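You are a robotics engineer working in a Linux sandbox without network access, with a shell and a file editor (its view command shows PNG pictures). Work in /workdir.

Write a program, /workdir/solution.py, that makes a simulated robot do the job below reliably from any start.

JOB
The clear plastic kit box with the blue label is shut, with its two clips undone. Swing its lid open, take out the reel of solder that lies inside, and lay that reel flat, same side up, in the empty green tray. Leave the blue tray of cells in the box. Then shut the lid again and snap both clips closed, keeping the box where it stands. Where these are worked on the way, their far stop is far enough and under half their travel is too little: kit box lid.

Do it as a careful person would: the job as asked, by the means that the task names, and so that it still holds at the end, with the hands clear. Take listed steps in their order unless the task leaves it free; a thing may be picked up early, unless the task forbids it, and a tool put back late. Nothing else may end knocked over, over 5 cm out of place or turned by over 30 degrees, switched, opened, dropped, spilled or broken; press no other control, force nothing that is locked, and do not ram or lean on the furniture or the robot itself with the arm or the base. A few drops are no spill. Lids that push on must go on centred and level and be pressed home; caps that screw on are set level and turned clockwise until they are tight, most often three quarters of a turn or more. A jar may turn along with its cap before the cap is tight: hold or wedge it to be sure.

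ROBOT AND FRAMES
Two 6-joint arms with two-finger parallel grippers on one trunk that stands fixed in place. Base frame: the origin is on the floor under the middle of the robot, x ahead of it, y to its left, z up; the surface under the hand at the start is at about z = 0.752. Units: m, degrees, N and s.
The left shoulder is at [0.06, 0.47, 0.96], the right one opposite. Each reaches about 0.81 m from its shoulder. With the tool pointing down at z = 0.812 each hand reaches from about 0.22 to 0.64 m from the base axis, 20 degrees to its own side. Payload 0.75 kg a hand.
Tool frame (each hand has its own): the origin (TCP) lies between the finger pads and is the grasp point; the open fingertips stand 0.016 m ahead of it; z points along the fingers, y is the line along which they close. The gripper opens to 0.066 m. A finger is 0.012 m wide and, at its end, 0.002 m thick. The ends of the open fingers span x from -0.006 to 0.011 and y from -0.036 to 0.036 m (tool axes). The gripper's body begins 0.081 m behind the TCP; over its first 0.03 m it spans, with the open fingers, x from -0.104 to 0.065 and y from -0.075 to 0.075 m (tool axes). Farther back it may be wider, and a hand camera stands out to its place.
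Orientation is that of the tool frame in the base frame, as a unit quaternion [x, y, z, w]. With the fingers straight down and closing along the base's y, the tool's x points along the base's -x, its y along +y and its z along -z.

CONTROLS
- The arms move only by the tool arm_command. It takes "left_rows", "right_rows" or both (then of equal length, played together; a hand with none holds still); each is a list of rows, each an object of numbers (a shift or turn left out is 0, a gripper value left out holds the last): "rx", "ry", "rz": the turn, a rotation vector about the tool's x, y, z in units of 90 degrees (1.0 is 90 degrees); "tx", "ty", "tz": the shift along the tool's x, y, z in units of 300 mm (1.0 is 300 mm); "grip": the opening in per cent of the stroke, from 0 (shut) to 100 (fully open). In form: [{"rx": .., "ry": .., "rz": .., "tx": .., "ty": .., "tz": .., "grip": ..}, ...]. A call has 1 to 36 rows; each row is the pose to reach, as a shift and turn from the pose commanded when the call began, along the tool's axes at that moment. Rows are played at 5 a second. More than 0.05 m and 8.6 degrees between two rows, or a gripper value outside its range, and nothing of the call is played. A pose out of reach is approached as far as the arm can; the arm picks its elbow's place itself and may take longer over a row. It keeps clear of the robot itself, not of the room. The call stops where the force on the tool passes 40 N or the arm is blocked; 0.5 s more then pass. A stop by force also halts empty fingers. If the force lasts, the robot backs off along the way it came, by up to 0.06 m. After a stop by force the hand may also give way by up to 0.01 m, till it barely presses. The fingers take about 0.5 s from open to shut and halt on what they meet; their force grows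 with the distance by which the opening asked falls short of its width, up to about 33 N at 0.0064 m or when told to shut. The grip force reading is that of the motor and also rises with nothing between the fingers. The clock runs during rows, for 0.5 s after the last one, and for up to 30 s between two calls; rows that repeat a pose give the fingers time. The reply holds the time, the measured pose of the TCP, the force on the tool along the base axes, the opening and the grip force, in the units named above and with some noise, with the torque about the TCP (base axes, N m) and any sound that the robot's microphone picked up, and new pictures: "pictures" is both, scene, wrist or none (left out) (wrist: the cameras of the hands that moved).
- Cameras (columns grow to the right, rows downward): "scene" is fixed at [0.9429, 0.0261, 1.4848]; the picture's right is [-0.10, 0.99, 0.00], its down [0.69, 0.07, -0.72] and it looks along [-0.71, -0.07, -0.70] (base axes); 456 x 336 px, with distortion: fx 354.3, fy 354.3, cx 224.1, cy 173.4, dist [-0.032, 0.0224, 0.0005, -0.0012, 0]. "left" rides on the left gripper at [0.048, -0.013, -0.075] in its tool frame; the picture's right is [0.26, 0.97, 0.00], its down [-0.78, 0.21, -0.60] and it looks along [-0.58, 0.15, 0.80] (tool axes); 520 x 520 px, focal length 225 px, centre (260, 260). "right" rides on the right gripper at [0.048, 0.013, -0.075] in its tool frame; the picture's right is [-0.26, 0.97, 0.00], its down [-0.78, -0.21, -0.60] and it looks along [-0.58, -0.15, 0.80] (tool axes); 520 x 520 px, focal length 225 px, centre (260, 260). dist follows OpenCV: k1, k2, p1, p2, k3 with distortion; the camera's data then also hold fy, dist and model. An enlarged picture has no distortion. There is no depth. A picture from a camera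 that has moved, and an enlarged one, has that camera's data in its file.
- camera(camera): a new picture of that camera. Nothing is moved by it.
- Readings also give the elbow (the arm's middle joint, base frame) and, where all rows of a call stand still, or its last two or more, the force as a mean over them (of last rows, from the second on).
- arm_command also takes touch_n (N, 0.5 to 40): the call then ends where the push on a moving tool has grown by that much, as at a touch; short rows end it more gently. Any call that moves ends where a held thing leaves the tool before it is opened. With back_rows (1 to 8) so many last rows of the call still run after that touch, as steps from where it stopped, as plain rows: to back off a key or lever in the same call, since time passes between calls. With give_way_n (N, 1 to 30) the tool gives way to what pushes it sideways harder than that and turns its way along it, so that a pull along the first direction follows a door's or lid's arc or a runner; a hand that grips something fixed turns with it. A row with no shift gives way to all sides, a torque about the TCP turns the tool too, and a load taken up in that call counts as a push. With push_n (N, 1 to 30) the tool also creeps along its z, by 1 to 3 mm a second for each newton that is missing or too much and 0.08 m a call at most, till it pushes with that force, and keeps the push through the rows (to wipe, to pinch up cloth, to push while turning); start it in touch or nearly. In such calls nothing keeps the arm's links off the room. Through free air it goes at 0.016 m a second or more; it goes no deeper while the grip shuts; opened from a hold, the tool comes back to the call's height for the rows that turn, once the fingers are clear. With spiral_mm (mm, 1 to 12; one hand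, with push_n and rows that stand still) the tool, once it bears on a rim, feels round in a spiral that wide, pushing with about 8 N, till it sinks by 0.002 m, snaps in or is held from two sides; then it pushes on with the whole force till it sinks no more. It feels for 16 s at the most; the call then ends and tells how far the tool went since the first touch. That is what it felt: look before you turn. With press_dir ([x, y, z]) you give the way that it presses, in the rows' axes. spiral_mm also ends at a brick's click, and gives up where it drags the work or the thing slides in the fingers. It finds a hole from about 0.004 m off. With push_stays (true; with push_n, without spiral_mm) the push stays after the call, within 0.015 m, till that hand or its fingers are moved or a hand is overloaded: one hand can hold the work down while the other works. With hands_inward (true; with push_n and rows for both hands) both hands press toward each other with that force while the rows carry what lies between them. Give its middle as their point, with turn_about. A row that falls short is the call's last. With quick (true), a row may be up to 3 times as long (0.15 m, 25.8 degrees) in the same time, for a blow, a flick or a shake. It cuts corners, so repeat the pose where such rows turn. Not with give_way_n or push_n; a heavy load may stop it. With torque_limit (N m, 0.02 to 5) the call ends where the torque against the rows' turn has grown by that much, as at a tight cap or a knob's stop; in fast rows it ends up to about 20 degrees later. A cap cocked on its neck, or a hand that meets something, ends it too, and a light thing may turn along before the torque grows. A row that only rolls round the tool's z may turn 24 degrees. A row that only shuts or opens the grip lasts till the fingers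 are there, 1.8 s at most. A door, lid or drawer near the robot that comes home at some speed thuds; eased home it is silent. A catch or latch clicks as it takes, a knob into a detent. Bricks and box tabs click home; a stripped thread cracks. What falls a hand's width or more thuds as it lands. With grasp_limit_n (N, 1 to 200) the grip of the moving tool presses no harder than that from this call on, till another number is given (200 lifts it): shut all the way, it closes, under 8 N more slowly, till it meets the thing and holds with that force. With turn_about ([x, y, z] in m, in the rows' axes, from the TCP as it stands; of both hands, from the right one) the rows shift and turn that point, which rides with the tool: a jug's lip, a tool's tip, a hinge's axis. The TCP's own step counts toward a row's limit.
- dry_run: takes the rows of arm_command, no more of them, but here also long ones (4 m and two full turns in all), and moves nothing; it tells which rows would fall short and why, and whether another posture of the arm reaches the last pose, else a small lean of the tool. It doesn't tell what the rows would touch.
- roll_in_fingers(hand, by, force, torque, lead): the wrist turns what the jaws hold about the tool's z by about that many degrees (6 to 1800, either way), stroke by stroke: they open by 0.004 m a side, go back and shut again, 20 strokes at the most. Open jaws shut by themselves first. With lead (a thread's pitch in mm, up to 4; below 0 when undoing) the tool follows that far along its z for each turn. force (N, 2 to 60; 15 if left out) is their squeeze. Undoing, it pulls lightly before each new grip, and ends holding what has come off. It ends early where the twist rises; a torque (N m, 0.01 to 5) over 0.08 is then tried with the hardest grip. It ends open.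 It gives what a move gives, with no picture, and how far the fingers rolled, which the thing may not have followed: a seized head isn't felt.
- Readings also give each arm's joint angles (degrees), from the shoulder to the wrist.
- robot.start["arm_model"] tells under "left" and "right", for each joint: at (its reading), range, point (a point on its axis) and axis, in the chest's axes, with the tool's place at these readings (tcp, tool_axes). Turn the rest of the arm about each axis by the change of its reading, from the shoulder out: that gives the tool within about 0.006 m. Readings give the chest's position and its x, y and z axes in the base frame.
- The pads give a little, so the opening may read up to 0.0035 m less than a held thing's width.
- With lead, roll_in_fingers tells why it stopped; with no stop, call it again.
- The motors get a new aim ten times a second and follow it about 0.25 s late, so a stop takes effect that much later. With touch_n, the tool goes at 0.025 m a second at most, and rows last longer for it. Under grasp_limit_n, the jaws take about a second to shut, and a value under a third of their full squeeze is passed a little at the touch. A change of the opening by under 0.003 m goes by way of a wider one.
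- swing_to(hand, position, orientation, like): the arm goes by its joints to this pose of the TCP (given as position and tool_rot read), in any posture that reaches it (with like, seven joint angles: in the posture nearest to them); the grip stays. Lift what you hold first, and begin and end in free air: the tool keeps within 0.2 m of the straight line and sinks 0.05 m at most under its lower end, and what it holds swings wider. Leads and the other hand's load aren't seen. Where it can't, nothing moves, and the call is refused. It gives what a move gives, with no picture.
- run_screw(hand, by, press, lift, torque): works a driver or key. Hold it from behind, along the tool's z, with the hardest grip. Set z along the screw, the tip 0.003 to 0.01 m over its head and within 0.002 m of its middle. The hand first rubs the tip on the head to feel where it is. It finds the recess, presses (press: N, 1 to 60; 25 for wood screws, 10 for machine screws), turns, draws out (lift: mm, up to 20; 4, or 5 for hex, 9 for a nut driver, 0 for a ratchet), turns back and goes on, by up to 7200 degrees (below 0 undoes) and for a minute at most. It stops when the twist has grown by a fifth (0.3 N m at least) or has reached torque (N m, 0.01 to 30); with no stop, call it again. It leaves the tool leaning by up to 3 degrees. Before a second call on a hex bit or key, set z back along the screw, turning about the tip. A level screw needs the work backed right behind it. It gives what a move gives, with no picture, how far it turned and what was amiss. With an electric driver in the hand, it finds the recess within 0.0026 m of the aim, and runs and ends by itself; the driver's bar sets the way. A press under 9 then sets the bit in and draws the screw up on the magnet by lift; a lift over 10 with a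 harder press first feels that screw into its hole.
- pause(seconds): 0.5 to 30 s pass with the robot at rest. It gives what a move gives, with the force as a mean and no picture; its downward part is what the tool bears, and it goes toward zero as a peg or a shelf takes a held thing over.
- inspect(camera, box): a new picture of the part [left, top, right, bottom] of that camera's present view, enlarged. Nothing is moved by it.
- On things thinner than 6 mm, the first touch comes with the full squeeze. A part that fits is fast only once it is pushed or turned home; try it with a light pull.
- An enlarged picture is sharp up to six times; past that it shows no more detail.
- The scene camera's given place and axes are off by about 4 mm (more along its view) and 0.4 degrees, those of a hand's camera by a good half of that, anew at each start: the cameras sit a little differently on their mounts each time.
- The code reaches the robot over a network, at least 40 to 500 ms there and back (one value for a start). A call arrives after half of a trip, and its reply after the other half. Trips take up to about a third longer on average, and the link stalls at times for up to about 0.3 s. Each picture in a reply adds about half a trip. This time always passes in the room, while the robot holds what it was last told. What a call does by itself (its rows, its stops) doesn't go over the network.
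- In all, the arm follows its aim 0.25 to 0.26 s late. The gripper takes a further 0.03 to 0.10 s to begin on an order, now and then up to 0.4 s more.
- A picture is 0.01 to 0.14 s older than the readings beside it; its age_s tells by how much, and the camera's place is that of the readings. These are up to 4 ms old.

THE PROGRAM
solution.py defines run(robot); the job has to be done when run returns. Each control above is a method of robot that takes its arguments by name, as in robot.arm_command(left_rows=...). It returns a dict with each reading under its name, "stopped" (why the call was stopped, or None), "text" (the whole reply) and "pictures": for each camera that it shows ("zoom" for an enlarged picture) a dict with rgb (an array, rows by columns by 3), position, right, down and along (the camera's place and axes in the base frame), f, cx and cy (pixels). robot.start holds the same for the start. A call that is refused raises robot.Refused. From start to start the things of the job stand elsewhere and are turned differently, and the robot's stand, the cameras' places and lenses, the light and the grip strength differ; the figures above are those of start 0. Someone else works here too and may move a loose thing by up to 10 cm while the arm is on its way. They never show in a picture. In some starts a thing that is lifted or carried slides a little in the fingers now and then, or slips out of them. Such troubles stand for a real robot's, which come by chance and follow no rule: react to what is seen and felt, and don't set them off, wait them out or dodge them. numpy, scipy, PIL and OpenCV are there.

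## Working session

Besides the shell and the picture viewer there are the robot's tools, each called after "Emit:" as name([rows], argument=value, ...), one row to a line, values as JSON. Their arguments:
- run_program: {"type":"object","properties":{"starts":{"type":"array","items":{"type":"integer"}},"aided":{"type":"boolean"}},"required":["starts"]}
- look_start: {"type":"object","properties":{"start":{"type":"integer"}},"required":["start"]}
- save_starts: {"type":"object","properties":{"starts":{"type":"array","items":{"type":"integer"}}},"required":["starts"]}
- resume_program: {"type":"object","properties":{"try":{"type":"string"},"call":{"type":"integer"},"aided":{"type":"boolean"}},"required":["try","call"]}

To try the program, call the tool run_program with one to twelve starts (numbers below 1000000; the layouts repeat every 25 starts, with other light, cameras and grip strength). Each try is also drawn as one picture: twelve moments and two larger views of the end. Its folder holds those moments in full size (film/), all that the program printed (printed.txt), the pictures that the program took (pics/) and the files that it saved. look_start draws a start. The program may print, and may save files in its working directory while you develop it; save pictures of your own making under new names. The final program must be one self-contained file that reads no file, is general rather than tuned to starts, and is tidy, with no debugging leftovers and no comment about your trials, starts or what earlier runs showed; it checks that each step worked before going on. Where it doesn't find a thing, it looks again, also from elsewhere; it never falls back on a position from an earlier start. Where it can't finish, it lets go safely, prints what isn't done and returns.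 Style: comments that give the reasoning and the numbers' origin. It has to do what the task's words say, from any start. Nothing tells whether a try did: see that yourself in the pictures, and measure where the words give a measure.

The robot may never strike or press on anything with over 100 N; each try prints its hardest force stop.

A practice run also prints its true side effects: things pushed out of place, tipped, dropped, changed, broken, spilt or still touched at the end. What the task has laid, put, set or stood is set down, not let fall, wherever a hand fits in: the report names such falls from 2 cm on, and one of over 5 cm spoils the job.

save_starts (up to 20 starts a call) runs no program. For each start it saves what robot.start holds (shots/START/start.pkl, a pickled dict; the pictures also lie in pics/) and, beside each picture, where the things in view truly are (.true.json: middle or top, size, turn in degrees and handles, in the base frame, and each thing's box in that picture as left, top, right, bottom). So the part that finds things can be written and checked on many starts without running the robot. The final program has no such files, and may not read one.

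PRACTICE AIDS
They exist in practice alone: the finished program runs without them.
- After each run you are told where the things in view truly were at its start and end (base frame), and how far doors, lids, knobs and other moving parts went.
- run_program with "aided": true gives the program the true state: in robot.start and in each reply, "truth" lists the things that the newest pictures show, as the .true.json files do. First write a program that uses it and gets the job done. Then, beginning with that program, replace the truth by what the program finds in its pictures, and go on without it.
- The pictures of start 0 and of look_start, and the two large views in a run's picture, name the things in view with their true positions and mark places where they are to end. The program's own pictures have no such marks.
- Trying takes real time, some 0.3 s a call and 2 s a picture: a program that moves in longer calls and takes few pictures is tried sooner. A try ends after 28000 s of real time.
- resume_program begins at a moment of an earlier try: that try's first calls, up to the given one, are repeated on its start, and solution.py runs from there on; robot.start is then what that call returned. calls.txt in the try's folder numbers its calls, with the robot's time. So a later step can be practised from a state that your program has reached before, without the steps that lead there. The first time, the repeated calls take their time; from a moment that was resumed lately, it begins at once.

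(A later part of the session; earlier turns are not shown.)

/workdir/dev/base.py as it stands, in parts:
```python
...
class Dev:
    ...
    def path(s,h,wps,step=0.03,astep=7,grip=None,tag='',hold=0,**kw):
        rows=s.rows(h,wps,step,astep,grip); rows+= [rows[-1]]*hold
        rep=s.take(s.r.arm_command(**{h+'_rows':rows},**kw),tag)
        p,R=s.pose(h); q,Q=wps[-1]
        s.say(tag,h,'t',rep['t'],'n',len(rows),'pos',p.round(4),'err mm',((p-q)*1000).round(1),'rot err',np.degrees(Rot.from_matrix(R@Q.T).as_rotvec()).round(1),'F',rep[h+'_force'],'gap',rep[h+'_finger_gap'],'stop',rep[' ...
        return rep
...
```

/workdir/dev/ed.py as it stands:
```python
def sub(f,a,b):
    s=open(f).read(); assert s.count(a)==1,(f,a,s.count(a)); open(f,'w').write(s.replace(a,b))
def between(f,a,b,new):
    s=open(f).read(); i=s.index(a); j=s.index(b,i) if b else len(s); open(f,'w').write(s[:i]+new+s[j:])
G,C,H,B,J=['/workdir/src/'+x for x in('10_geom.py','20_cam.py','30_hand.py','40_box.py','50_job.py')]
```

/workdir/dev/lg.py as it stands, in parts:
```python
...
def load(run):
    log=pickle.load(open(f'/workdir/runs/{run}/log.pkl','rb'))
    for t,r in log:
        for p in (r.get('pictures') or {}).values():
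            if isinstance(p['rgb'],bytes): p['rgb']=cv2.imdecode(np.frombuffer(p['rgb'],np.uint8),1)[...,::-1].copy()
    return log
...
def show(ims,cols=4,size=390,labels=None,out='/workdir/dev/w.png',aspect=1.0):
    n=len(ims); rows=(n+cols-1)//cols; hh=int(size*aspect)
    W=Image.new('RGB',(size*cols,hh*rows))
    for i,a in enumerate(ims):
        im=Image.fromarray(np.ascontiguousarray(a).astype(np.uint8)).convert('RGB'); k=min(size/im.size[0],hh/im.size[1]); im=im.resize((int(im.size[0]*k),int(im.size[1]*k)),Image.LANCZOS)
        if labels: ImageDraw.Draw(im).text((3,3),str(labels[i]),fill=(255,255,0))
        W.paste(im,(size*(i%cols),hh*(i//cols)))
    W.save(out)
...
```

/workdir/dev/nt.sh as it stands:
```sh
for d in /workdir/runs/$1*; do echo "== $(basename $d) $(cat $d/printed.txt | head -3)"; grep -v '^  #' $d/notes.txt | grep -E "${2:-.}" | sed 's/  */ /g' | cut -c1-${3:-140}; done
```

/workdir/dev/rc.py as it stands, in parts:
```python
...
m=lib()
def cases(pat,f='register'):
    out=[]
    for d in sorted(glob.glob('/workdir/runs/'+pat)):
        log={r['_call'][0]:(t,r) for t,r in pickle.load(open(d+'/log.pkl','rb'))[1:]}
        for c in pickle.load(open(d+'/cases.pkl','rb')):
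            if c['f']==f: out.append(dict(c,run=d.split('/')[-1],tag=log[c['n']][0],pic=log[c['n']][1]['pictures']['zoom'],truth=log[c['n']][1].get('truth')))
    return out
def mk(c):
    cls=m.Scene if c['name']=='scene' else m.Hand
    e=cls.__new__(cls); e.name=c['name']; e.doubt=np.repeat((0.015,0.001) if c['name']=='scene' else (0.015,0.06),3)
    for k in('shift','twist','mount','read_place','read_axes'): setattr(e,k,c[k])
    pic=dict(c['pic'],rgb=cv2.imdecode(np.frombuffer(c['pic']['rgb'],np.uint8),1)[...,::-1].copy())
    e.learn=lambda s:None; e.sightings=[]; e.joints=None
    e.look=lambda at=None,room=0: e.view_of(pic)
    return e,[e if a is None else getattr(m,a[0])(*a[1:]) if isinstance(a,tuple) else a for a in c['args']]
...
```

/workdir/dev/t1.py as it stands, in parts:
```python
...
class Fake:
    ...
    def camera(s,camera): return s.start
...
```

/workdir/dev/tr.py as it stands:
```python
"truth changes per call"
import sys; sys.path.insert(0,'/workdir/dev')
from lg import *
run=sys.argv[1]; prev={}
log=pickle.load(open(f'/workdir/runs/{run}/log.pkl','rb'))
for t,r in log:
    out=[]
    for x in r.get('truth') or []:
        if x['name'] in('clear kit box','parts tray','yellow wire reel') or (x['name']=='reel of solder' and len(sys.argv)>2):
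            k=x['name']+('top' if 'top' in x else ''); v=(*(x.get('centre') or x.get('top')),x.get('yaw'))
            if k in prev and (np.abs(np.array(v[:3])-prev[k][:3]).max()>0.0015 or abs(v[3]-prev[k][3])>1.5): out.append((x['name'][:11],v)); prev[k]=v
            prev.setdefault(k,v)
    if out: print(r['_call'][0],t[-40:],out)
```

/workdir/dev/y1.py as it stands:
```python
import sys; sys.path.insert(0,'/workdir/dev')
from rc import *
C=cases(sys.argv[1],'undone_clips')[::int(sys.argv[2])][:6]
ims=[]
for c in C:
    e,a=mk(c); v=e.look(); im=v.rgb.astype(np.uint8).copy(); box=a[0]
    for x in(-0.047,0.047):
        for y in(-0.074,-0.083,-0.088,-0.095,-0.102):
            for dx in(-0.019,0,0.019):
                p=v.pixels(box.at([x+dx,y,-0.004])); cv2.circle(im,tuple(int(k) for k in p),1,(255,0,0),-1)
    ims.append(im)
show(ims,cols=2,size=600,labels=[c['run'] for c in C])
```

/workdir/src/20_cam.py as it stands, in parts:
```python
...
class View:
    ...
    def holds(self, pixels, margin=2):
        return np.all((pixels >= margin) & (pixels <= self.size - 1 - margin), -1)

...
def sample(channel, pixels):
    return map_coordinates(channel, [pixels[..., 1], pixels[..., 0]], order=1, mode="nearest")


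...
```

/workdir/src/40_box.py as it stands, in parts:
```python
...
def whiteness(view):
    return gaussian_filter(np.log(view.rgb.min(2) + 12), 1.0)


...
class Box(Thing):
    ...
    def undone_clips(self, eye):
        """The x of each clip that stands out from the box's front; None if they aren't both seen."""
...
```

Emit:
run_program(starts=[31,26,30,2], aided=true)

```text
start 31: the program ran to its end; ended at 229 s after 145 calls; force stops 0; side effects: none; picture: runs/026_start31/film.png
truly, at the start (base frame, m): kit box lid middle [0.324, -0.042, 0.791], turned to -0.0 degrees (shut 0.0, open 186.0); reel of solder middle [0.36, -0.05, 0.766], turned -90.0 degrees; parts tray top [0.618, -0.05, 0.754], turned -151.0 degrees; left kit box clip middle [0.278, -0.133, 0.786], turned to 80.0 degrees (shut 0.0, open 80.0); yellow wire reel middle [0.33, 0.1, 0.763], turned -90.0 degrees; fresh alkaline cell middle [0.275, -0.008, 0.761], turned 0.0 degrees; clear kit box middle [0.325, -0.041, 0.769], turned 0.0 degrees; fresh alkaline cell middle [0.275, -0.025, 0.761], turned 0.0 degrees; fresh alkaline cell middle [0.275, -0.042, 0.761], turned 0.0 degrees; fresh alkaline cell middle [0.275, -0.059, 0.761], turned 0.0 degrees; tray of fresh cells middle [0.275, -0.05, 0.76], turned 0.0 degrees; fresh alkaline cell middle [0.275, -0.076, 0.761], turned 0.0 degrees; fresh alkaline cell middle [0.275, -0.093, 0.761], turned 0.0 degrees; parts tray middle [0.618, -0.05, 0.764], turned -151.0 degrees; sealed controller board pack middle [0.486, -0.309, 0.76], turned 0.0 degrees; sealed button pack middle [0.602, -0.154, 0.755], turned 0.0 degrees
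truly, at the end (base frame, m): kit box lid middle [0.326, -0.052, 0.791], turned to -0.0 degrees (shut 0.0, open 186.0); reel of solder middle [0.622, -0.046, 0.767], turned -139.0 degrees; parts tray top [0.618, -0.05, 0.754], turned -151.0 degrees; right kit box clip middle [0.375, -0.135, 0.781], turned to -0.0 degrees (shut 0.0, open 80.0); left kit box clip middle [0.281, -0.136, 0.779], turned to -0.0 degrees (shut 0.0, open 80.0); yellow wire reel middle [0.33, 0.1, 0.763], turned -90.0 degrees; sealed controller board pack middle [0.486, -0.309, 0.76], turned 0.0 degrees; fresh alkaline cell middle [0.277, -0.1, 0.761], turned 1.0 degrees; sealed character display pack middle [0.429, -0.414, 0.761], turned 0.0 degrees; fresh alkaline cell middle [0.275, -0.014, 0.761], turned 1.0 degrees; fresh alkaline cell middle [0.277, -0.082, 0.761], turned 1.0 degrees; ultrasonic sensor middle [0.496, -0.359, 0.759], turned -103.0 degrees; fresh alkaline cell middle [0.276, -0.031, 0.761], turned 1.0 degrees; fresh alkaline cell middle [0.276, -0.066, 0.761], turned 1.0 degrees; sealed diode pack middle [0.503, -0.399, 0.758], turned 0.0 degrees; clear kit box middle [0.326, -0.051, 0.769], turned 1.0 degrees
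truly, parts that move: kit box lid turns from 0 (shut) to 186 (open) degrees: -0 at the start, -0 to 181.3 on the way, -0 at the end; left kit box clip turns from 0 (shut) to 80 (open) degrees: 80 at the start, -0 to 80 on the way, -0 at the end; right kit box clip turns from 0 (shut) to 80 (open) degrees: 80 at the start, 0 to 80 on the way, -0 at the end; ctrl key slides from 0 (shut) to 4 (open) mm: -0 at the start, -0 to -0 on the way, -0 at the end; fn key slides from 0 (shut) to 4 (open) mm: -0 at the start, -0 to -0 on the way, -0 at the end; alt key slides from 0 (shut) to 4 (open) mm: -0 at the start, -0 to -0 on the way, -0 at the end; shift key slides from 0 (shut) to 4 (open) mm: -0 at the start, -0 to -0 on the way, -0 at the end; z key slides from 0 (shut) to 4 (open) mm: -0 at the start, -0 to -0 on the way, -0 at the end

start 26: the program ran to its end; ended at 219 s after 153 calls; force stops 0; side effects: none; picture: runs/026_start26/film.png
truly, at the start (base frame, m): kit box lid middle [0.374, 0.158, 0.791], turned to -0.0 degrees (shut 0.0, open 186.0); reel of solder middle [0.41, 0.15, 0.766], turned -90.0 degrees; parts tray top [0.682, 0.203, 0.754], turned 87.0 degrees; fresh alkaline cell middle [0.325, 0.107, 0.761], turned 0.0 degrees; fresh alkaline cell middle [0.325, 0.124, 0.761], turned 0.0 degrees; fresh alkaline cell middle [0.325, 0.141, 0.761], turned 0.0 degrees; tray of fresh cells middle [0.325, 0.15, 0.76], turned 0.0 degrees; fresh alkaline cell middle [0.325, 0.158, 0.761], turned 0.0 degrees; clear kit box middle [0.375, 0.159, 0.769], turned 0.0 degrees; fresh alkaline cell middle [0.325, 0.175, 0.761], turned 0.0 degrees; fresh alkaline cell middle [0.325, 0.192, 0.761], turned 0.0 degrees; sealed controller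 board pack middle [0.536, -0.109, 0.76], turned 0.0 degrees; yellow wire reel middle [0.38, 0.3, 0.763], turned -90.0 degrees; sealed character display pack middle [0.479, -0.214, 0.761], turned 0.0 degrees; ultrasonic sensor middle [0.546, -0.159, 0.759], turned -103.0 degrees; sealed diode pack middle [0.553, -0.199, 0.758], turned 0.0 degrees
truly, at the end (base frame, m): kit box lid middle [0.377, 0.159, 0.791], turned to -0.0 degrees (shut 0.0, open 186.0); reel of solder middle [0.681, 0.203, 0.767], turned -106.0 degrees; parts tray top [0.682, 0.203, 0.754], turned 87.0 degrees; right kit box clip middle [0.424, 0.075, 0.781], turned to -0.0 degrees (shut 0.0, open 80.0); left kit box clip middle [0.33, 0.075, 0.779], turned to -0.0 degrees (shut 0.0, open 80.0); yellow wire reel middle [0.38, 0.3, 0.763], turned -90.0 degrees; sealed controller board pack middle [0.536, -0.109, 0.76], turned 0.0 degrees; fresh alkaline cell middle [0.327, 0.108, 0.761], turned 0.0 degrees; sealed character display pack middle [0.479, -0.214, 0.761], turned 0.0 degrees; fresh alkaline cell middle [0.327, 0.125, 0.761], turned 0.0 degrees; ultrasonic sensor middle [0.546, -0.159, 0.759], turned -103.0 degrees; fresh alkaline cell middle [0.327, 0.193, 0.761], turned 0.0 degrees; fresh alkaline cell middle [0.327, 0.142, 0.761], turned 0.0 degrees; sealed diode pack middle [0.553, -0.199, 0.758], turned 0.0 degrees; clear kit box middle [0.377, 0.16, 0.769], turned 0.0 degrees; fresh alkaline cell middle [0.327, 0.176, 0.761], turned 0.0 degrees
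truly, parts that move: kit box lid turns from 0 (shut) to 186 (open) degrees: -0 at the start, -0 to 181.5 on the way, -0 at the end; right kit box clip turns from 0 (shut) to 80 (open) degrees: 80 at the start, -0 to 80 on the way, -0 at the end; left kit box clip turns from 0 (shut) to 80 (open) degrees: 80 at the start, -0 to 80 on the way, -0 at the end; ctrl key slides from 0 (shut) to 4 (open) mm: -0 at the start, -0 to -0 on the way, -0 at the end; fn key slides from 0 (shut) to 4 (open) mm: -0 at the start, -0 to -0 on the way, -0 at the end; shift key slides from 0 (shut) to 4 (open) mm: -0 at the start, -0 to -0 on the way, -0 at the end; caps key slides from 0 (shut) to 4 (open) mm: -0 at the start, -0 to -0 on the way, -0 at the end; tab key slides from 0 (shut) to 4 (open) mm: -0 at the start, -0 to -0 on the way, -0 at the end

start 30: the program ran to its end; ended at 159 s after 115 calls; force stops 0; side effects: none; picture: runs/026_start30/film.png
truly, at the start (base frame, m): kit box lid middle [0.324, -0.042, 0.791], turned to -0.0 degrees (shut 0.0, open 186.0); reel of solder middle [0.36, -0.05, 0.766], turned -90.0 degrees; parts tray top [0.543, -0.021, 0.754], turned -103.0 degrees; right kit box clip middle [0.372, -0.133, 0.787], turned to 80.0 degrees (shut 0.0, open 80.0); left kit box clip middle [0.278, -0.133, 0.786], turned to 80.0 degrees (shut 0.0, open 80.0); fresh alkaline cell middle [0.275, -0.008, 0.761], turned 0.0 degrees; yellow wire reel middle [0.33, 0.1, 0.763], turned -90.0 degrees; fresh alkaline cell middle [0.275, -0.025, 0.761], turned 0.0 degrees; fresh alkaline cell middle [0.275, -0.042, 0.761], turned 0.0 degrees; clear kit box middle [0.325, -0.041, 0.769], turned 0.0 degrees; fresh alkaline cell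 middle [0.275, -0.059, 0.761], turned 0.0 degrees; tray of fresh cells middle [0.275, -0.05, 0.76], turned 0.0 degrees; fresh alkaline cell middle [0.275, -0.076, 0.761], turned 0.0 degrees; fresh alkaline cell middle [0.275, -0.093, 0.761], turned 0.0 degrees; sealed controller board pack middle [0.486, -0.309, 0.76], turned 0.0 degrees; sealed character display pack middle [0.429, -0.414, 0.761], turned 0.0 degrees
truly, at the end (base frame, m): kit box lid middle [0.324, -0.041, 0.791], turned to -0.0 degrees (shut 0.0, open 186.0); reel of solder middle [0.542, -0.022, 0.767], turned -60.0 degrees; parts tray top [0.543, -0.021, 0.754], turned -103.0 degrees; right kit box clip middle [0.372, -0.126, 0.781], turned to 0.1 degrees (shut 0.0, open 80.0); left kit box clip middle [0.278, -0.126, 0.779], turned to 0.0 degrees (shut 0.0, open 80.0); yellow wire reel middle [0.33, 0.1, 0.763], turned -90.0 degrees; sealed controller board pack middle [0.486, -0.309, 0.76], turned 0.0 degrees; fresh alkaline cell middle [0.275, -0.092, 0.761], turned 0.0 degrees; sealed character display pack middle [0.429, -0.414, 0.761], turned 0.0 degrees; fresh alkaline cell middle [0.275, -0.075, 0.761], turned 0.0 degrees; fresh alkaline cell middle [0.275, -0.007, 0.761], turned 0.0 degrees; ultrasonic sensor middle [0.496, -0.359, 0.759], turned -103.0 degrees; fresh alkaline cell middle [0.275, -0.058, 0.761], turned 0.0 degrees; fresh alkaline cell middle [0.275, -0.024, 0.761], turned 0.0 degrees; sealed diode pack middle [0.503, -0.399, 0.758], turned 0.0 degrees; clear kit box middle [0.325, -0.041, 0.769], turned 0.0 degrees
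truly, parts that move: kit box lid turns from 0 (shut) to 186 (open) degrees: -0 at the start, -0 to 181.5 on the way, -0 at the end; right kit box clip turns from 0 (shut) to 80 (open) degrees: 80 at the start, 0.1 to 80 on the way, 0.1 at the end; left kit box clip turns from 0 (shut) to 80 (open) degrees: 80 at the start, 0 to 80 on the way, 0 at the end; ctrl key slides from 0 (shut) to 4 (open) mm: -0 at the start, -0 to -0 on the way, -0 at the end; fn key slides from 0 (shut) to 4 (open) mm: -0 at the start, -0 to -0 on the way, -0 at the end; shift key slides from 0 (shut) to 4 (open) mm: -0 at the start, -0 to -0 on the way, -0 at the end; caps key slides from 0 (shut) to 4 (open) mm: -0 at the start, -0 to -0 on the way, -0 at the end; alt key slides from 0 (shut) to 4 (open) mm: -0 at the start, -0 to -0 on the way, -0 at the end

start 2: the program ran to its end; ended at 231 s after 138 calls; force stops 0; side effects: none; picture: runs/026_start2/film.png
truly, at the start (base frame, m): kit box lid middle [0.374, 0.008, 0.791], turned to -0.0 degrees (shut 0.0, open 186.0); reel of solder middle [0.41, 0.0, 0.766], turned -90.0 degrees; parts tray top [0.613, 0.089, 0.754], turned -27.0 degrees; left kit box clip middle [0.328, -0.083, 0.786], turned to 80.0 degrees (shut 0.0, open 80.0); yellow wire reel middle [0.38, 0.15, 0.763], turned -90.0 degrees; fresh alkaline cell middle [0.325, 0.042, 0.761], turned 0.0 degrees; fresh alkaline cell middle [0.325, 0.025, 0.761], turned 0.0 degrees; fresh alkaline cell middle [0.325, -0.043, 0.761], turned 0.0 degrees; fresh alkaline cell middle [0.325, 0.008, 0.761], turned 0.0 degrees; fresh alkaline cell middle [0.325, -0.026, 0.761], turned 0.0 degrees; clear kit box middle [0.375, 0.009, 0.769],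 turned 0.0 degrees; fresh alkaline cell middle [0.325, -0.009, 0.761], turned 0.0 degrees; tray of fresh cells middle [0.325, 0.0, 0.76], turned 0.0 degrees; sealed controller board pack middle [0.536, -0.259, 0.76], turned 0.0 degrees; sealed character display pack middle [0.479, -0.364, 0.761], turned 0.0 degrees; ultrasonic sensor middle [0.546, -0.309, 0.759], turned -103.0 degrees
truly, at the end (base frame, m): kit box lid middle [0.375, 0.008, 0.791], turned to -0.0 degrees (shut 0.0, open 186.0); reel of solder middle [0.617, 0.088, 0.767], turned -65.0 degrees; parts tray top [0.613, 0.089, 0.754], turned -28.0 degrees; right kit box clip middle [0.423, -0.076, 0.781], turned to -0.0 degrees (shut 0.0, open 80.0); left kit box clip middle [0.329, -0.076, 0.779], turned to -0.0 degrees (shut 0.0, open 80.0); yellow wire reel middle [0.38, 0.15, 0.763], turned -90.0 degrees; sealed controller board pack middle [0.536, -0.259, 0.76], turned 0.0 degrees; fresh alkaline cell middle [0.326, -0.043, 0.761], turned 0.0 degrees; sealed character display pack middle [0.479, -0.364, 0.761], turned 0.0 degrees; fresh alkaline cell middle [0.326, -0.026, 0.761], turned 0.0 degrees; fresh alkaline cell middle [0.325, 0.042, 0.761], turned 0.0 degrees; ultrasonic sensor middle [0.546, -0.309, 0.759], turned -103.0 degrees; fresh alkaline cell middle [0.326, -0.009, 0.761], turned 0.0 degrees; fresh alkaline cell middle [0.325, 0.025, 0.761], turned 0.0 degrees; clear kit box middle [0.376, 0.008, 0.769], turned 0.0 degrees; sealed diode pack middle [0.553, -0.349, 0.758], turned 0.0 degrees
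truly, parts that move: kit box lid turns from 0 (shut) to 186 (open) degrees: -0 at the start, -0 to 181.5 on the way, -0 at the end; left kit box clip turns from 0 (shut) to 80 (open) degrees: 80 at the start, -0 to 80 on the way, -0 at the end; right kit box clip turns from 0 (shut) to 80 (open) degrees: 80 at the start, -0 to 80 on the way, -0 at the end; ctrl key slides from 0 (shut) to 4 (open) mm: -0 at the start, -0 to -0 on the way, -0 at the end; shift key slides from 0 (shut) to 4 (open) mm: -0 at the start, -0 to -0 on the way, -0 at the end; fn key slides from 0 (shut) to 4 (open) mm: -0 at the start, -0 to -0 on the way, -0 at the end; caps key slides from 0 (shut) to 4 (open) mm: -0 at the start, -0 to -0 on the way, -0 at the end; alt key slides from 0 (shut) to 4 (open) mm: -0 at the start, -0 to -0 on the way, -0 at the end
```

```bash
cd /workdir && sh dev/nt.sh 026 'FAKE|OUT|TT|> .* snap|undone'; python3 dev/y3.py '026*'; for s in 31 26 30 2; do python3 dev/tr.py 026_start$s; done; python3 dev/y1.py '026*' 2
```

```text
== 026_start2 
FAKE 0 0.005
> 90 snap -> True
FAKE 1 -0.0888
> 107 snap -> False
> 114 undone_clips right -> []
OUT [6.75 6.125]
 TT lid -0.0 [-0.0, 25.9] box [0.375, 0.008] 0.0 reel [0.617, 0.088, 0.767] 0
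> 129 snap -> True
> 136 undone_clips right -> []
OUT [6.75 3.5 ]
 TT lid -0.0 [-0.0, -0.0] box [0.376, 0.008] 0.0 reel [0.617, 0.088, 0.767] 0
== 026_start26 
FAKE 1 -0.0918
> 94 snap -> False
FAKE 0 0.0047
> 108 snap -> False
> 115 undone_clips right -> [-0.047]
OUT [10.5 7.875]
 TT lid -0.0 [20.2, 41.4] box [0.376, 0.16] 0.0 reel [0.681, 0.203, 0.767] 0
> 134 snap -> True
> 144 snap -> True
> 151 undone_clips right -> []
OUT [ 6.75 -0.375]
 TT lid -0.0 [-0.0, -0.0] box [0.377, 0.16] 0.0 reel [0.681, 0.203, 0.767] 0
== 026_start30 
FAKE 1 -0.0899
> 95 snap -> True
FAKE 0 0.0024
> 106 snap -> True
> 113 undone_clips right -> []
OUT [ 6.75 -7.875]
 TT lid -0.0 [0.0, 0.1] box [0.325, -0.041] 0.0 reel [0.542, -0.022, 0.767] 0
== 026_start31 
FAKE 0 0.0033
> 93 snap -> True
FAKE 1 -0.0883
> 109 snap -> False
> 116 undone_clips right -> []
OUT [6.75 4.625]
 TT lid -0.0 [0.0, 0.1] box [0.326, -0.052] 1.0 reel [0.622, -0.046, 0.767] 0
> 136 snap -> False
> 143 undone_clips right -> []
OUT [6.625 3.25 ]
 TT lid -0.0 [-0.0, -0.0] box [0.326, -0.051] 1.0 reel [0.622, -0.046, 0.767] 0
026_start2   top -47 -85.0 10 (-46 -85.8 -18: 0)
026_start2   top 46 -91.2 9 (46 -93.5 -22: 36) (48 -89.8 -22: 26) (46 -90.1 -24: 26) (46 -90.1 -23: 26)
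026_start2   top 47 -90.6 9 (45 -89.4 -23: 15) (47 -85.0 -23: 0)
026_start26  top -46 -92.4 10 (-50 -91.7 -22: 20) (-48 -92.9 -23: 20) (-47 -90.5 -20: 20) (-49 -92.6 -22: 20)
026_start26  top 47 -84.1 8 (49 -79.2 -5: 80) (54 -78.4 -5: 80) (55 -77.8 -5: 80) (61 -77.0 -5: 80)
026_start26  top -47 -88.5 9 (-45 -89.1 -16: 16) (-45 -85.5 -16: 3) (-45 -83.7 -16: 0)
026_start26  top 46 -90.4 9 (48 -84.2 -16: 0)
026_start30  top -46 -91.7 11 (-48 -91.3 -21: 13) (-46 -89.8 -22: 13) (-46 -88.5 -21: 0)
026_start30  top 46 -85.5 10 (46 -89.1 -22: 0)
026_start31  top -46 -87.2 9 (-48 -85.1 -18: 0)
026_start31  top 48 -92.8 11 (45 -92.1 -21: 31) (45 -89.5 -22: 26) (47 -87.8 -21: 15) (47 -87.4 -21: 13)
026_start31  top 47 -89.8 9 (47 -88.6 -22: 0) (46 -85.2 -21: 0) (46 -85.0 -21: 0) (47 -84.3 -22: 0)
25 open_lid/lower_lid/sweep/move [('clear kit b', (0.326, -0.052, 0.769, 1.0))]
137 snap_clips/_snap2/snap/move [('clear kit b', (0.377, 0.16, 0.769, 0.0))]
```

View /workdir/dev/w.png

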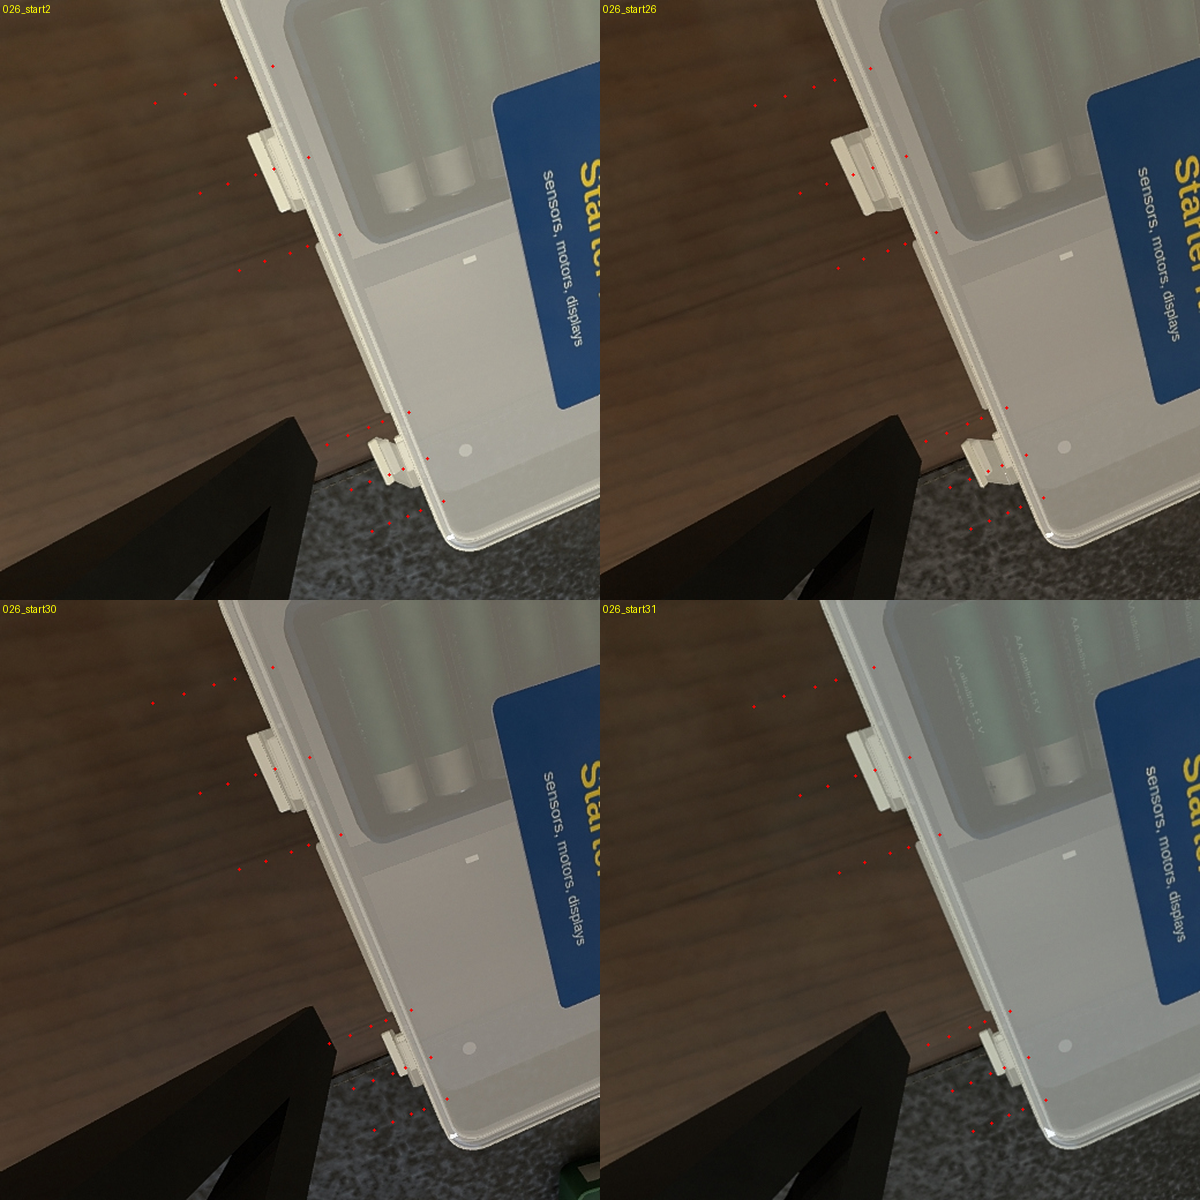

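```bash
cd /workdir && sed -n '/#1[0-9] /,/#28 /p' runs/026_start31/notes.txt | cut -c1-190; sed -n '/#10[5-9] /,/#112 /p' runs/026_start31/notes.txt | cut -c1-190;  python3 dev/tr.py 025_start30; python3 dev/tr.py 025_start6
```

```text
  #10 open_lid/reach_clip/<genexpr>/sight/move r t 13.1 n 2 [0.2906, -0.1661, 0.8783] F [3.9, 0.9, 5.7] gap 0.066 q [140 105  56 -64] [-0.0, 80.0, 80.0]
  surprise r [-3.  5. -9.] [2.  3.2 0.5] {}
> 12 register r[[10.2  6.5 -1.4] [ 0.4  0.2  0.2 -3.7 -0.4  2.4]] -> Box [ 0.3336 -0.0425] 0.1
> 13 register scene -> Box [ 0.3336 -0.0425] 0.1
  #14 open_lid/reach_clip/move l t 17.8 n 7 [0.3265, 0.1208, 0.9678] F [0.1, 1.6, -10.0] gap 0.0659 q [130 112  72 -60] [-0.0, 80.0, 80.0]
  #15 open_lid/reach_clip/sight/move r t 19.4 n 4 [0.2961, -0.1556, 0.8184] F [-5.9, -4.6, 8.4] gap 0.066 q [139 119  60 -82] [-0.0, 80.0, 80.0]
  surprise r [-0.  1. -1.] [ 0.2  0.1 -0.1] {}
> 17 register r[[10.8  5.6 -0.4] [ 0.8  0.2  0.2 -3.5 -0.7  2.3]] -> Box [ 0.3336 -0.0425] 0.1
  #18 open_lid/reach_clip/settle/move r t 22.4 n 2 [0.2939, -0.1597, 0.8158] F [5.4, 3.7, 5.3] gap 0.066 q [140 120  61 -82] [-0.0, 80.0, 80.0]
  #19 open_lid/reach_clip/settle/move r t 23.6 n 2 [0.2959, -0.1594, 0.8155] F [-8.7, -2.7, 7.6] gap 0.066 q [139 119  61 -82] [-0.0, 80.0, 80.0]
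  #20 open_lid/lift_lid/move r t 26.4 n 10 [0.296, -0.1374, 0.838] F [6.8, 6.4, -13.1] gap 0.066 q [138 122  63 -80] [5.3, 80.0, 80.0]
  #21 open_lid/lift_lid/sweep/move r t 31.5 n 21 [0.2945, 0.0521, 0.9916] F [-6.9, -13.2, 2.7] gap 0.066 q [110 136  49 -60] [105.7, 80.0, 80.0]
  #22 open_lid/lift_lid/move r t 34.5 n 11 [0.2937, 0.0776, 1.0021] F [-8.3, -12.6, 1.9] gap 0.066 q [104 135  47 -58] [111.6, 80.0, 80.0]
  #23 open_lid/lift_lid/move r t 36.7 n 7 [0.2934, -0.051, 1.0319] F [8.1, 11.2, -5.3] gap 0.066 q [126 125  57 -55] [111.6, 80.0, 80.0]
  #24 open_lid/lower_lid/park/move r t 39.3 n 9 [0.3287, -0.2628, 0.983] F [0.2, 1.7, -10.2] gap 0.066 q [130  57  61 -18] [111.7, 80.0, 80.0]
  #25 open_lid/lower_lid/sweep/move l t 43.1 n 15 [0.3298, 0.1943, 0.8325] F [-8.6, 4.1, 8.4] gap 0.0659 q [134 101  65 -72] [181.1, 80.0, 80.0]
  #26 open_lid/lower_lid/sweep/move l t 45.4 n 7 [0.3321, 0.1897, 0.806] F [-6.5, 3.3, 8.2] gap 0.0659 q [132 103  62 -75] [181.3, 80.0, 80.0]
  #27 open_lid/lower_lid/move l t 47.6 n 7 [0.3265, 0.2319, 0.8059] F [7.9, -3.6, -13.1] gap 0.0659 q [136  96  64 -77] [181.3, 80.0, 80.0]
  #28 open_lid/lower_lid/move l t 49.4 n 5 [0.3321, 0.2519, 0.9054] F [-0.2, -1.1, -9.4] gap 0.0659 q [135  74  58 -44] [181.3, 80.0, 80.0]
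  #105 snap_clips/_snap2/snap/move r t 172.0 n 2 [0.38, -0.1545, 0.7908] F [-12.2, -8.2, 4.3] gap 0.0001 q [112  55  33 -12] [-0.0, 26.4, 0.0]
  #106 snap_clips/_snap2/snap/move r t 173.2 n 2 [0.3824, -0.153, 0.7915] F [-2.3, -1.4, 4.9] gap 0.0001 q [112  56  32 -12] [-0.0, 15.2, 0.0]
  #107 snap_clips/_snap2/snap/move r t 174.4 n 2 [0.382, -0.1526, 0.7916] F [-3.2, -1.1, 3.7] gap 0.0001 q [112  56  32 -12] [-0.0, 12.8, 0.0]
  #108 snap_clips/_snap2/snap/move r t 176.6 n 7 [0.3798, -0.172, 0.8322] F [-2.1, 0.8, -10.2] gap 0.0001 q [115  50  37  -7] [-0.0, 12.6, 0.0]
  #109 snap_clips/_snap2/snap/move l t 178.2 n 4 [0.3946, -0.0391, 0.8288] F [0.2, -0.1, -8.3] gap 0.0 q [80 56 36  6] [-0.0, 0.1, 0.0]
! 109 snap_clips/_snap2/snap/move click 
> 109 snap -> False
   T lid -0.0 [0.0, 0.1] box [0.326, -0.052] 1.0 reel [0.622, -0.046, 0.767] 0
  #111 snap_clips/park/move l t 181.5 n 10 [0.3259, 0.1668, 0.9812] F [10.5, -8.3, -2.0] gap 0.0 q [120  54  50  -1] [-0.0, 0.1, 0.0]
  #112 snap_clips/_uc2/undone_clips/sight/move r t 183.3 n 5 [0.3211, -0.127, 0.8916] F [-1.1, -0.6, -9.4] gap 0.0661 q [109  22  45  31] [-0.0, 0.1, 0.0]
24 open_lid/lower_lid/sweep/move [('clear kit b', (0.326, -0.049, 0.769, 0.0))]
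111 snap_clips/park/move [('clear kit b', (0.324, -0.038, 0.769, 2.0))]
```

```bash
cd /workdir && cat > dev/e52.py <<'E'
import sys; sys.path.insert(0,'/workdir/dev')
from ed import *
between(B,"        # The plastic is over twice as white as the desk or its mat; a rise","class OpenBox","""        white = sample(whiteness(view), pixels).mean(2)
        # The plastic is over twice as white as the desk or its mat; its edge is where half of the rise is made.
        ground, lid = np.median(white[..., :16], -1), np.median(white[..., -12:], -1)
        if not view.holds(pixels).all() or (lid - ground).min() < 0.3:
            return None
        on, beside = ys[(white > (ground + lid)[..., None] / 2).argmax(-1)]
        _OUT[:]=[beside - on]
        # A shut clip stands out by 6.7 mm, and by 0.2 mm more for each degree that it is open.
        return clips[beside - on > 0.0083]


_OUT=[]
""")
E
python3 dev/e52.py; cat > dev/y4.py <<'E'
import sys; sys.path.insert(0,'/workdir/dev')
from rc import *
for c in cases(sys.argv[1],'undone_clips'):
    e,a=mk(c); m._OUT[:]=[None]; o=a[0].undone_clips(e); T={x['name']:x.get('now') for x in c['truth'] or []}
    print(c['run'],o,None if o is None else (1000*m._OUT[0]).round(1),T.get('left kit box clip'),T.get('right kit box clip'))
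E
python3 dev/y4.py '026*'
cat > dev/y5.py <<'E'
import sys; sys.path.insert(0,'/workdir/dev')
from lg import *
for d in sorted(glob.glob('/workdir/runs/'+sys.argv[1])):
    try: log=pickle.load(open(d+'/log.pkl','rb'))
    except Exception: continue
    out=[]
    b0=[x for x in log[0][1]['truth'] if x['name']=='clear kit box'][0]['centre']
    for t,r in log[1:]:
        if t in('open_lid/lower_lid/park/move','open_lid/lower_lid/sweep/move') and len(out)<3:
            T={x['name']:x for x in r.get('truth') or []}
            out.append('%s %s lid %.0f box %s'%(np.round(1000*(np.array(r['left_position'])-b0)).astype(int),np.round(r['left_force']).astype(int),T['kit box lid']['now'],np.round(1000*(np.array(T['clear kit box']['centre'])-b0))[:2].astype(int)))
    print(d.split('/')[-1].ljust(12),b0[:2],' | '.join(out[:2]))
E
python3 dev/y5.py '02[2-6]*'
```

```text
026_start2 [0.047] [ 6.8 11.3] -0.0 25.9
026_start2 [] [6.8 6.5] -0.0 -0.0
026_start26 [-0.047  0.047] [10.5 13.5] 20.2 41.4
026_start26 [] [6.8 6.8] -0.0 -0.0
026_start30 [] [6.5 6.8] 0.0 0.1
026_start31 [] [6.8 6.8] 0.0 0.1
026_start31 [] [6.8 6.8] -0.0 -0.0
022_start15  [0.375, -0.041] [  3 161 197] [ 4  0 -6] lid 112 box [0 0] | [ -1 240  59] [-11   6   7] lid 174 box [0 0]
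022_start16  [0.325, 0.008] [-25 152 186] [ 3 -1 -6] lid 112 box [0 0] | [-24 232  58] [-7  3  6] lid 172 box [0 0]
022_start21  [0.325, 0.009] [ -9 161 187] [ 3  0 -6] lid 113 box [0 0] | [-12 238  53] [-7  2  6] lid 174 box [ 0 -1]
022_start22  [0.325, 0.009] [ -3 160 196] [ 3  0 -6] lid 112 box [0 0] | [ -3 237  61] [-7  2  6] lid 174 box [0 0]
022_start23  [0.375, 0.009] [ 10 166 203] [ 4  0 -6] lid 112 box [0 0] | [ 11 241  67] [-12   3   8] lid 173 box [0 0]
022_start24  [0.375, -0.091] [  8 162 203] [ 3 -2 -6] lid 112 box [0 0] | [  9 236  70] [-12   6   6] lid 173 box [0 0]
022_start25  [0.325, 0.009] [ 14 170 202] [ 2  0 -5] lid 113 box [0 0] | [ 11 244  65] [-8  2  5] lid 175 box [0 0]
022_start26  [0.375, 0.159] [  7 168 202] [ 5  1 -6] lid 114 box [0 0] | [ 12 240  69] [1 2 4] lid 174 box [0 0]
023_start26  [0.375, 0.159] [  8 167 201] [-1  1  0] lid 112 box [-1  3] | [ 10 239  67] [3 1 6] lid 174 box [-1  3]
023_start27  [0.375, 0.009] [  8 166 196] [ 3  0 -6] lid 113 box [0 0] | [  5 238  65] [-9  3  6] lid 172 box [0 0]
023_start28  [0.375, -0.042] [  9 164 199] [ 4 -1 -6] lid 112 box [0 0] | [  7 240  66] [-10   4   7] lid 173 box [0 0]
023_start29  [0.325, 0.109] 
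024_start26  [0.375, 0.159] [  8 168 199] [ 5  2 -7] lid 114 box [0 0] | [ 11 240  68] [3 2 5] lid 174 box [0 0]
024_start29  [0.325, 0.109] [-14 159 188] [ 5  1 -6] lid 113 box [0 0] | [ -9 231  58] [4 2 3] lid 174 box [0 0]
024_start31  [0.325, -0.041] [  5 158 198] [ 3 -2 -6] lid 112 box [0 0] | [  7 236  69] [-7  5  8] lid 173 box [0 0]
025_start26  [0.375, 0.159] [  8 168 202] [ 4  2 -6] lid 114 box [0 0] | [ 12 241  68] [5 3 3] lid 174 box [0 0]
025_start30  [0.325, -0.041] [  6 167 199] [ 2 -2 -5] lid 113 box [0 0] | [  6 242  58] [-7  4  7] lid 175 box [ 1 -8]
025_start31  [0.325, -0.041] [  2 160 202] [ 2 -1 -7] lid 112 box [0 0] | [  6 235  64] [-8  3  8] lid 174 box [0 0]
025_start6   [0.325, -0.042] [ 10 151 194] [ 3 -1 -6] lid 109 box [0 1] | [ 10 225  62] [-6  5  7] lid 174 box [0 1]
026_start2   [0.375, 0.009] [  8 165 195] [ 4  0 -6] lid 112 box [0 0] | [  4 241  62] [-11   2   7] lid 174 box [0 0]
026_start26  [0.375, 0.159] [  8 168 201] [ 5  2 -7] lid 114 box [0 0] | [ 12 241  69] [3 2 5] lid 174 box [0 0]
026_start30  [0.325, -0.041] [  5 167 198] [ 3 -2 -6] lid 112 box [0 0] | [  6 242  58] [-7  4  7] lid 174 box [0 0]
026_start31  [0.325, -0.041] [  3 160 204] [ 3 -1 -6] lid 112 box [0 0] | [  5 235  64] [-9  4  8] lid 181 box [  1 -11]
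```

```bash
cd /workdir && cat > dev/mkreplay.py <<'E'
import sys; sys.path.insert(0,'/workdir/dev')
from lg import *
run,n,piece=sys.argv[1],int(sys.argv[2]),eval(sys.argv[3])
log={r['_call'][0]:r for t,r in pickle.load(open(f'/workdir/runs/{run}/log.pkl','rb'))[1:]}
kw=log[n]['_call'][2]; key=[k for k in kw if k.endswith('_rows')][0]
open('/workdir/solution.py','w').write(f'''import numpy as np
from scipy.spatial.transform import Rotation as R
ROWS={kw[key]!r}
def pose(r): return np.array([r[k] for k in("tx","ty","tz")]),R.from_rotvec(np.pi/2*np.array([r[k] for k in("rx","ry","rz")]))
def run(robot):
    p0,r0=np.zeros(3),R.identity(); cuts={piece!r}
    robot.camera(camera="scene")
    for a,b in zip([0]+cuts,cuts):
        rows=[]
        for r in ROWS[a:b]:
            p,q=pose(r); rows.append(dict(zip(("tx","ty","tz","rx","ry","rz"),map(float,np.r_[r0.inv().apply(p-p0),(r0.inv()*q).as_rotvec()/(np.pi/2)]))))
        p0,r0=p,q
        rep=robot.arm_command({key}=rows,pictures="both")
        T={{t["name"]:t for t in rep["truth"]}}
        print(b,rep["{key[:-5]}_position"],rep["{key[:-5]}_force"],T["kit box lid"]["now"],T["clear kit box"]["centre"],rep.get("heard"))
''')
E
python3 dev/mkreplay.py 026_start31 25 '[15]'; head -30 runs/026_start31/calls.txt | tail -8 | cut -c1-150
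```

```text
23 36.7 s arm_command
24 39.3 s arm_command
25 43.1 s arm_command
26 45.4 s arm_command
27 47.6 s arm_command
28 49.4 s arm_command
29 51.2 s arm_command
30 51.5 s inspect
```

Emit:
resume_program(try="026_start31", call=24, aided=true)

```text
start 31: the program ran to its end; ended at 43 s after 2 calls; force stops 0; side effects: kit box lid is still touched; picture: runs/027_start31/film.png
truly, at the start (base frame, m): kit box lid middle [0.324, -0.042, 0.791], turned to -0.0 degrees (shut 0.0, open 186.0); reel of solder middle [0.36, -0.05, 0.766], turned -90.0 degrees; parts tray top [0.618, -0.05, 0.754], turned -151.0 degrees; left kit box clip middle [0.278, -0.133, 0.786], turned to 80.0 degrees (shut 0.0, open 80.0); yellow wire reel middle [0.33, 0.1, 0.763], turned -90.0 degrees; fresh alkaline cell middle [0.275, -0.008, 0.761], turned 0.0 degrees; clear kit box middle [0.325, -0.041, 0.769], turned 0.0 degrees; fresh alkaline cell middle [0.275, -0.025, 0.761], turned 0.0 degrees; fresh alkaline cell middle [0.275, -0.042, 0.761], turned 0.0 degrees; fresh alkaline cell middle [0.275, -0.059, 0.761], turned 0.0 degrees; tray of fresh cells middle [0.275, -0.05, 0.76], turned 0.0 degrees; fresh alkaline cell middle [0.275, -0.076, 0.761], turned 0.0 degrees; fresh alkaline cell middle [0.275, -0.093, 0.761], turned 0.0 degrees; parts tray middle [0.618, -0.05, 0.764], turned -151.0 degrees; sealed controller board pack middle [0.486, -0.309, 0.76], turned 0.0 degrees; sealed button pack middle [0.602, -0.154, 0.755], turned 0.0 degrees
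truly, at the end (base frame, m): kit box lid middle [0.324, 0.113, 0.785], turned to 176.2 degrees (shut 0.0, open 186.0); reel of solder middle [0.361, -0.06, 0.766], turned -90.0 degrees; parts tray top [0.618, -0.05, 0.754], turned -151.0 degrees; right kit box clip middle [0.37, 0.205, 0.796], turned to 80.0 degrees (shut 0.0, open 80.0); left kit box clip middle [0.276, 0.204, 0.795], turned to 80.0 degrees (shut 0.0, open 80.0); yellow wire reel middle [0.33, 0.1, 0.763], turned -90.0 degrees; fresh alkaline cell middle [0.275, -0.015, 0.761], turned 0.0 degrees; fresh alkaline cell middle [0.275, -0.032, 0.761], turned 0.0 degrees; clear kit box middle [0.326, -0.052, 0.769], turned 0.0 degrees; fresh alkaline cell middle [0.275, -0.049, 0.761], turned 0.0 degrees; tray of fresh cells middle [0.275, -0.061, 0.76], turned 0.0 degrees; sealed controller board pack middle [0.486, -0.309, 0.76], turned 0.0 degrees; fresh alkaline cell middle [0.276, -0.1, 0.761], turned 0.0 degrees; fresh alkaline cell middle [0.275, -0.066, 0.761], turned 0.0 degrees; fresh alkaline cell middle [0.276, -0.083, 0.761], turned 0.0 degrees; sealed character display pack middle [0.429, -0.414, 0.761], turned 0.0 degrees
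truly, parts that move: kit box lid turns from 0 (shut) to 186 (open) degrees: -0 at the start, -0 to 176.2 on the way, 176.2 at the end; left kit box clip turns from 0 (shut) to 80 (open) degrees: 80 at the start, 80 to 80 on the way, 80 at the end; right kit box clip turns from 0 (shut) to 80 (open) degrees: 80 at the start, 80 to 80 on the way, 80 at the end
15 [0.3296, 0.1939, 0.8326] [-6.7, 4.1, 7.0] 176.1 [0.326, -0.052, 0.769] None
```

```bash
cd /workdir && python3 dev/mkreplay.py 026_start31 25 '[5,7,9,11,13,15]'
```

```text
(no output)
```

Emit:
resume_program(try="026_start31", call=24, aided=true)

```text
start 31: the program ran to its end; ended at 49 s after 7 calls; force stops 0; side effects: kit box lid is still touched; picture: runs/028_start31/film.png
truly, at the start (base frame, m): kit box lid middle [0.324, -0.042, 0.791], turned to -0.0 degrees (shut 0.0, open 186.0); reel of solder middle [0.36, -0.05, 0.766], turned -90.0 degrees; parts tray top [0.618, -0.05, 0.754], turned -151.0 degrees; left kit box clip middle [0.278, -0.133, 0.786], turned to 80.0 degrees (shut 0.0, open 80.0); yellow wire reel middle [0.33, 0.1, 0.763], turned -90.0 degrees; fresh alkaline cell middle [0.275, -0.008, 0.761], turned 0.0 degrees; clear kit box middle [0.325, -0.041, 0.769], turned 0.0 degrees; fresh alkaline cell middle [0.275, -0.025, 0.761], turned 0.0 degrees; fresh alkaline cell middle [0.275, -0.042, 0.761], turned 0.0 degrees; fresh alkaline cell middle [0.275, -0.059, 0.761], turned 0.0 degrees; tray of fresh cells middle [0.275, -0.05, 0.76], turned 0.0 degrees; fresh alkaline cell middle [0.275, -0.076, 0.761], turned 0.0 degrees; fresh alkaline cell middle [0.275, -0.093, 0.761], turned 0.0 degrees; parts tray middle [0.618, -0.05, 0.764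], turned -151.0 degrees; sealed controller board pack middle [0.486, -0.309, 0.76], turned 0.0 degrees; sealed button pack middle [0.602, -0.154, 0.755], turned 0.0 degrees
truly, at the end (base frame, m): kit box lid middle [0.324, 0.124, 0.788], turned to 174.3 degrees (shut 0.0, open 186.0); reel of solder middle [0.36, -0.05, 0.766], turned -90.0 degrees; parts tray top [0.618, -0.05, 0.754], turned -151.0 degrees; right kit box clip middle [0.371, 0.215, 0.802], turned to 80.0 degrees (shut 0.0, open 80.0); left kit box clip middle [0.277, 0.215, 0.801], turned to 80.0 degrees (shut 0.0, open 80.0); yellow wire reel middle [0.33, 0.1, 0.763], turned -90.0 degrees; fresh alkaline cell middle [0.275, -0.008, 0.761], turned 0.0 degrees; fresh alkaline cell middle [0.275, -0.025, 0.761], turned 0.0 degrees; clear kit box middle [0.325, -0.041, 0.769], turned 0.0 degrees; fresh alkaline cell middle [0.275, -0.042, 0.761], turned 0.0 degrees; tray of fresh cells middle [0.275, -0.05, 0.76], turned 0.0 degrees; fresh alkaline cell middle [0.275, -0.059, 0.761], turned 0.0 degrees; sealed controller board pack middle [0.486, -0.309, 0.76], turned 0.0 degrees; fresh alkaline cell middle [0.275, -0.093, 0.761], turned 0.0 degrees; fresh alkaline cell middle [0.275, -0.076, 0.761], turned 0.0 degrees; sealed character display pack middle [0.429, -0.414, 0.761], turned 0.0 degrees
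truly, parts that move: kit box lid turns from 0 (shut) to 186 (open) degrees: -0 at the start, -0 to 174.3 on the way, 174.3 at the end; left kit box clip turns from 0 (shut) to 80 (open) degrees: 80 at the start, 80 to 80 on the way, 80 at the end; right kit box clip turns from 0 (shut) to 80 (open) degrees: 80 at the start, 80 to 80 on the way, 80 at the end
5 [0.3274, 0.159, 0.9347] [2.4, -3.2, 5.8] 131.4 [0.325, -0.041, 0.769] None
7 [0.3291, 0.1743, 0.9168] [2.1, -2.4, 5.9] 140.2 [0.325, -0.041, 0.769] None
9 [0.3297, 0.1871, 0.8983] [3.2, -2.6, 5.8] 148.9 [0.325, -0.041, 0.769] None
11 [0.3289, 0.1944, 0.8782] [1.7, -1.9, 5.0] 157.8 [0.325, -0.041, 0.769] None
13 [0.3304, 0.1947, 0.856] [-8.3, 4.5, 5.4] 166.3 [0.325, -0.041, 0.769] None
15 [0.3302, 0.193, 0.8338] [-6.9, 4.5, 7.8] 174.1 [0.325, -0.041, 0.769] None
```

```bash
cd /workdir && ls runs/028_start31/pics | head -30; python3 - <<'E'
import sys; sys.path.insert(0,'/workdir/dev')
from lg import *
f=sorted(glob.glob('/workdir/runs/028_start31/pics/*left.png'))[-6:]
show([np.array(Image.open(x).convert('RGB')) for x in f],cols=3,size=500,labels=[x[-14:] for x in f])
E
```

```text
032_scene.json
032_scene.png
033_left.json
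033_left.png
033_scene.json
033_scene.png
034_left.json
034_left.png
034_scene.json
034_scene.png
035_left.json
035_left.png
035_scene.json
035_scene.png
036_left.json
036_left.png
036_scene.json
036_scene.png
037_left.json
037_left.png
037_scene.json
037_scene.png
038_left.json
038_left.png
038_scene.json
038_scene.png
```

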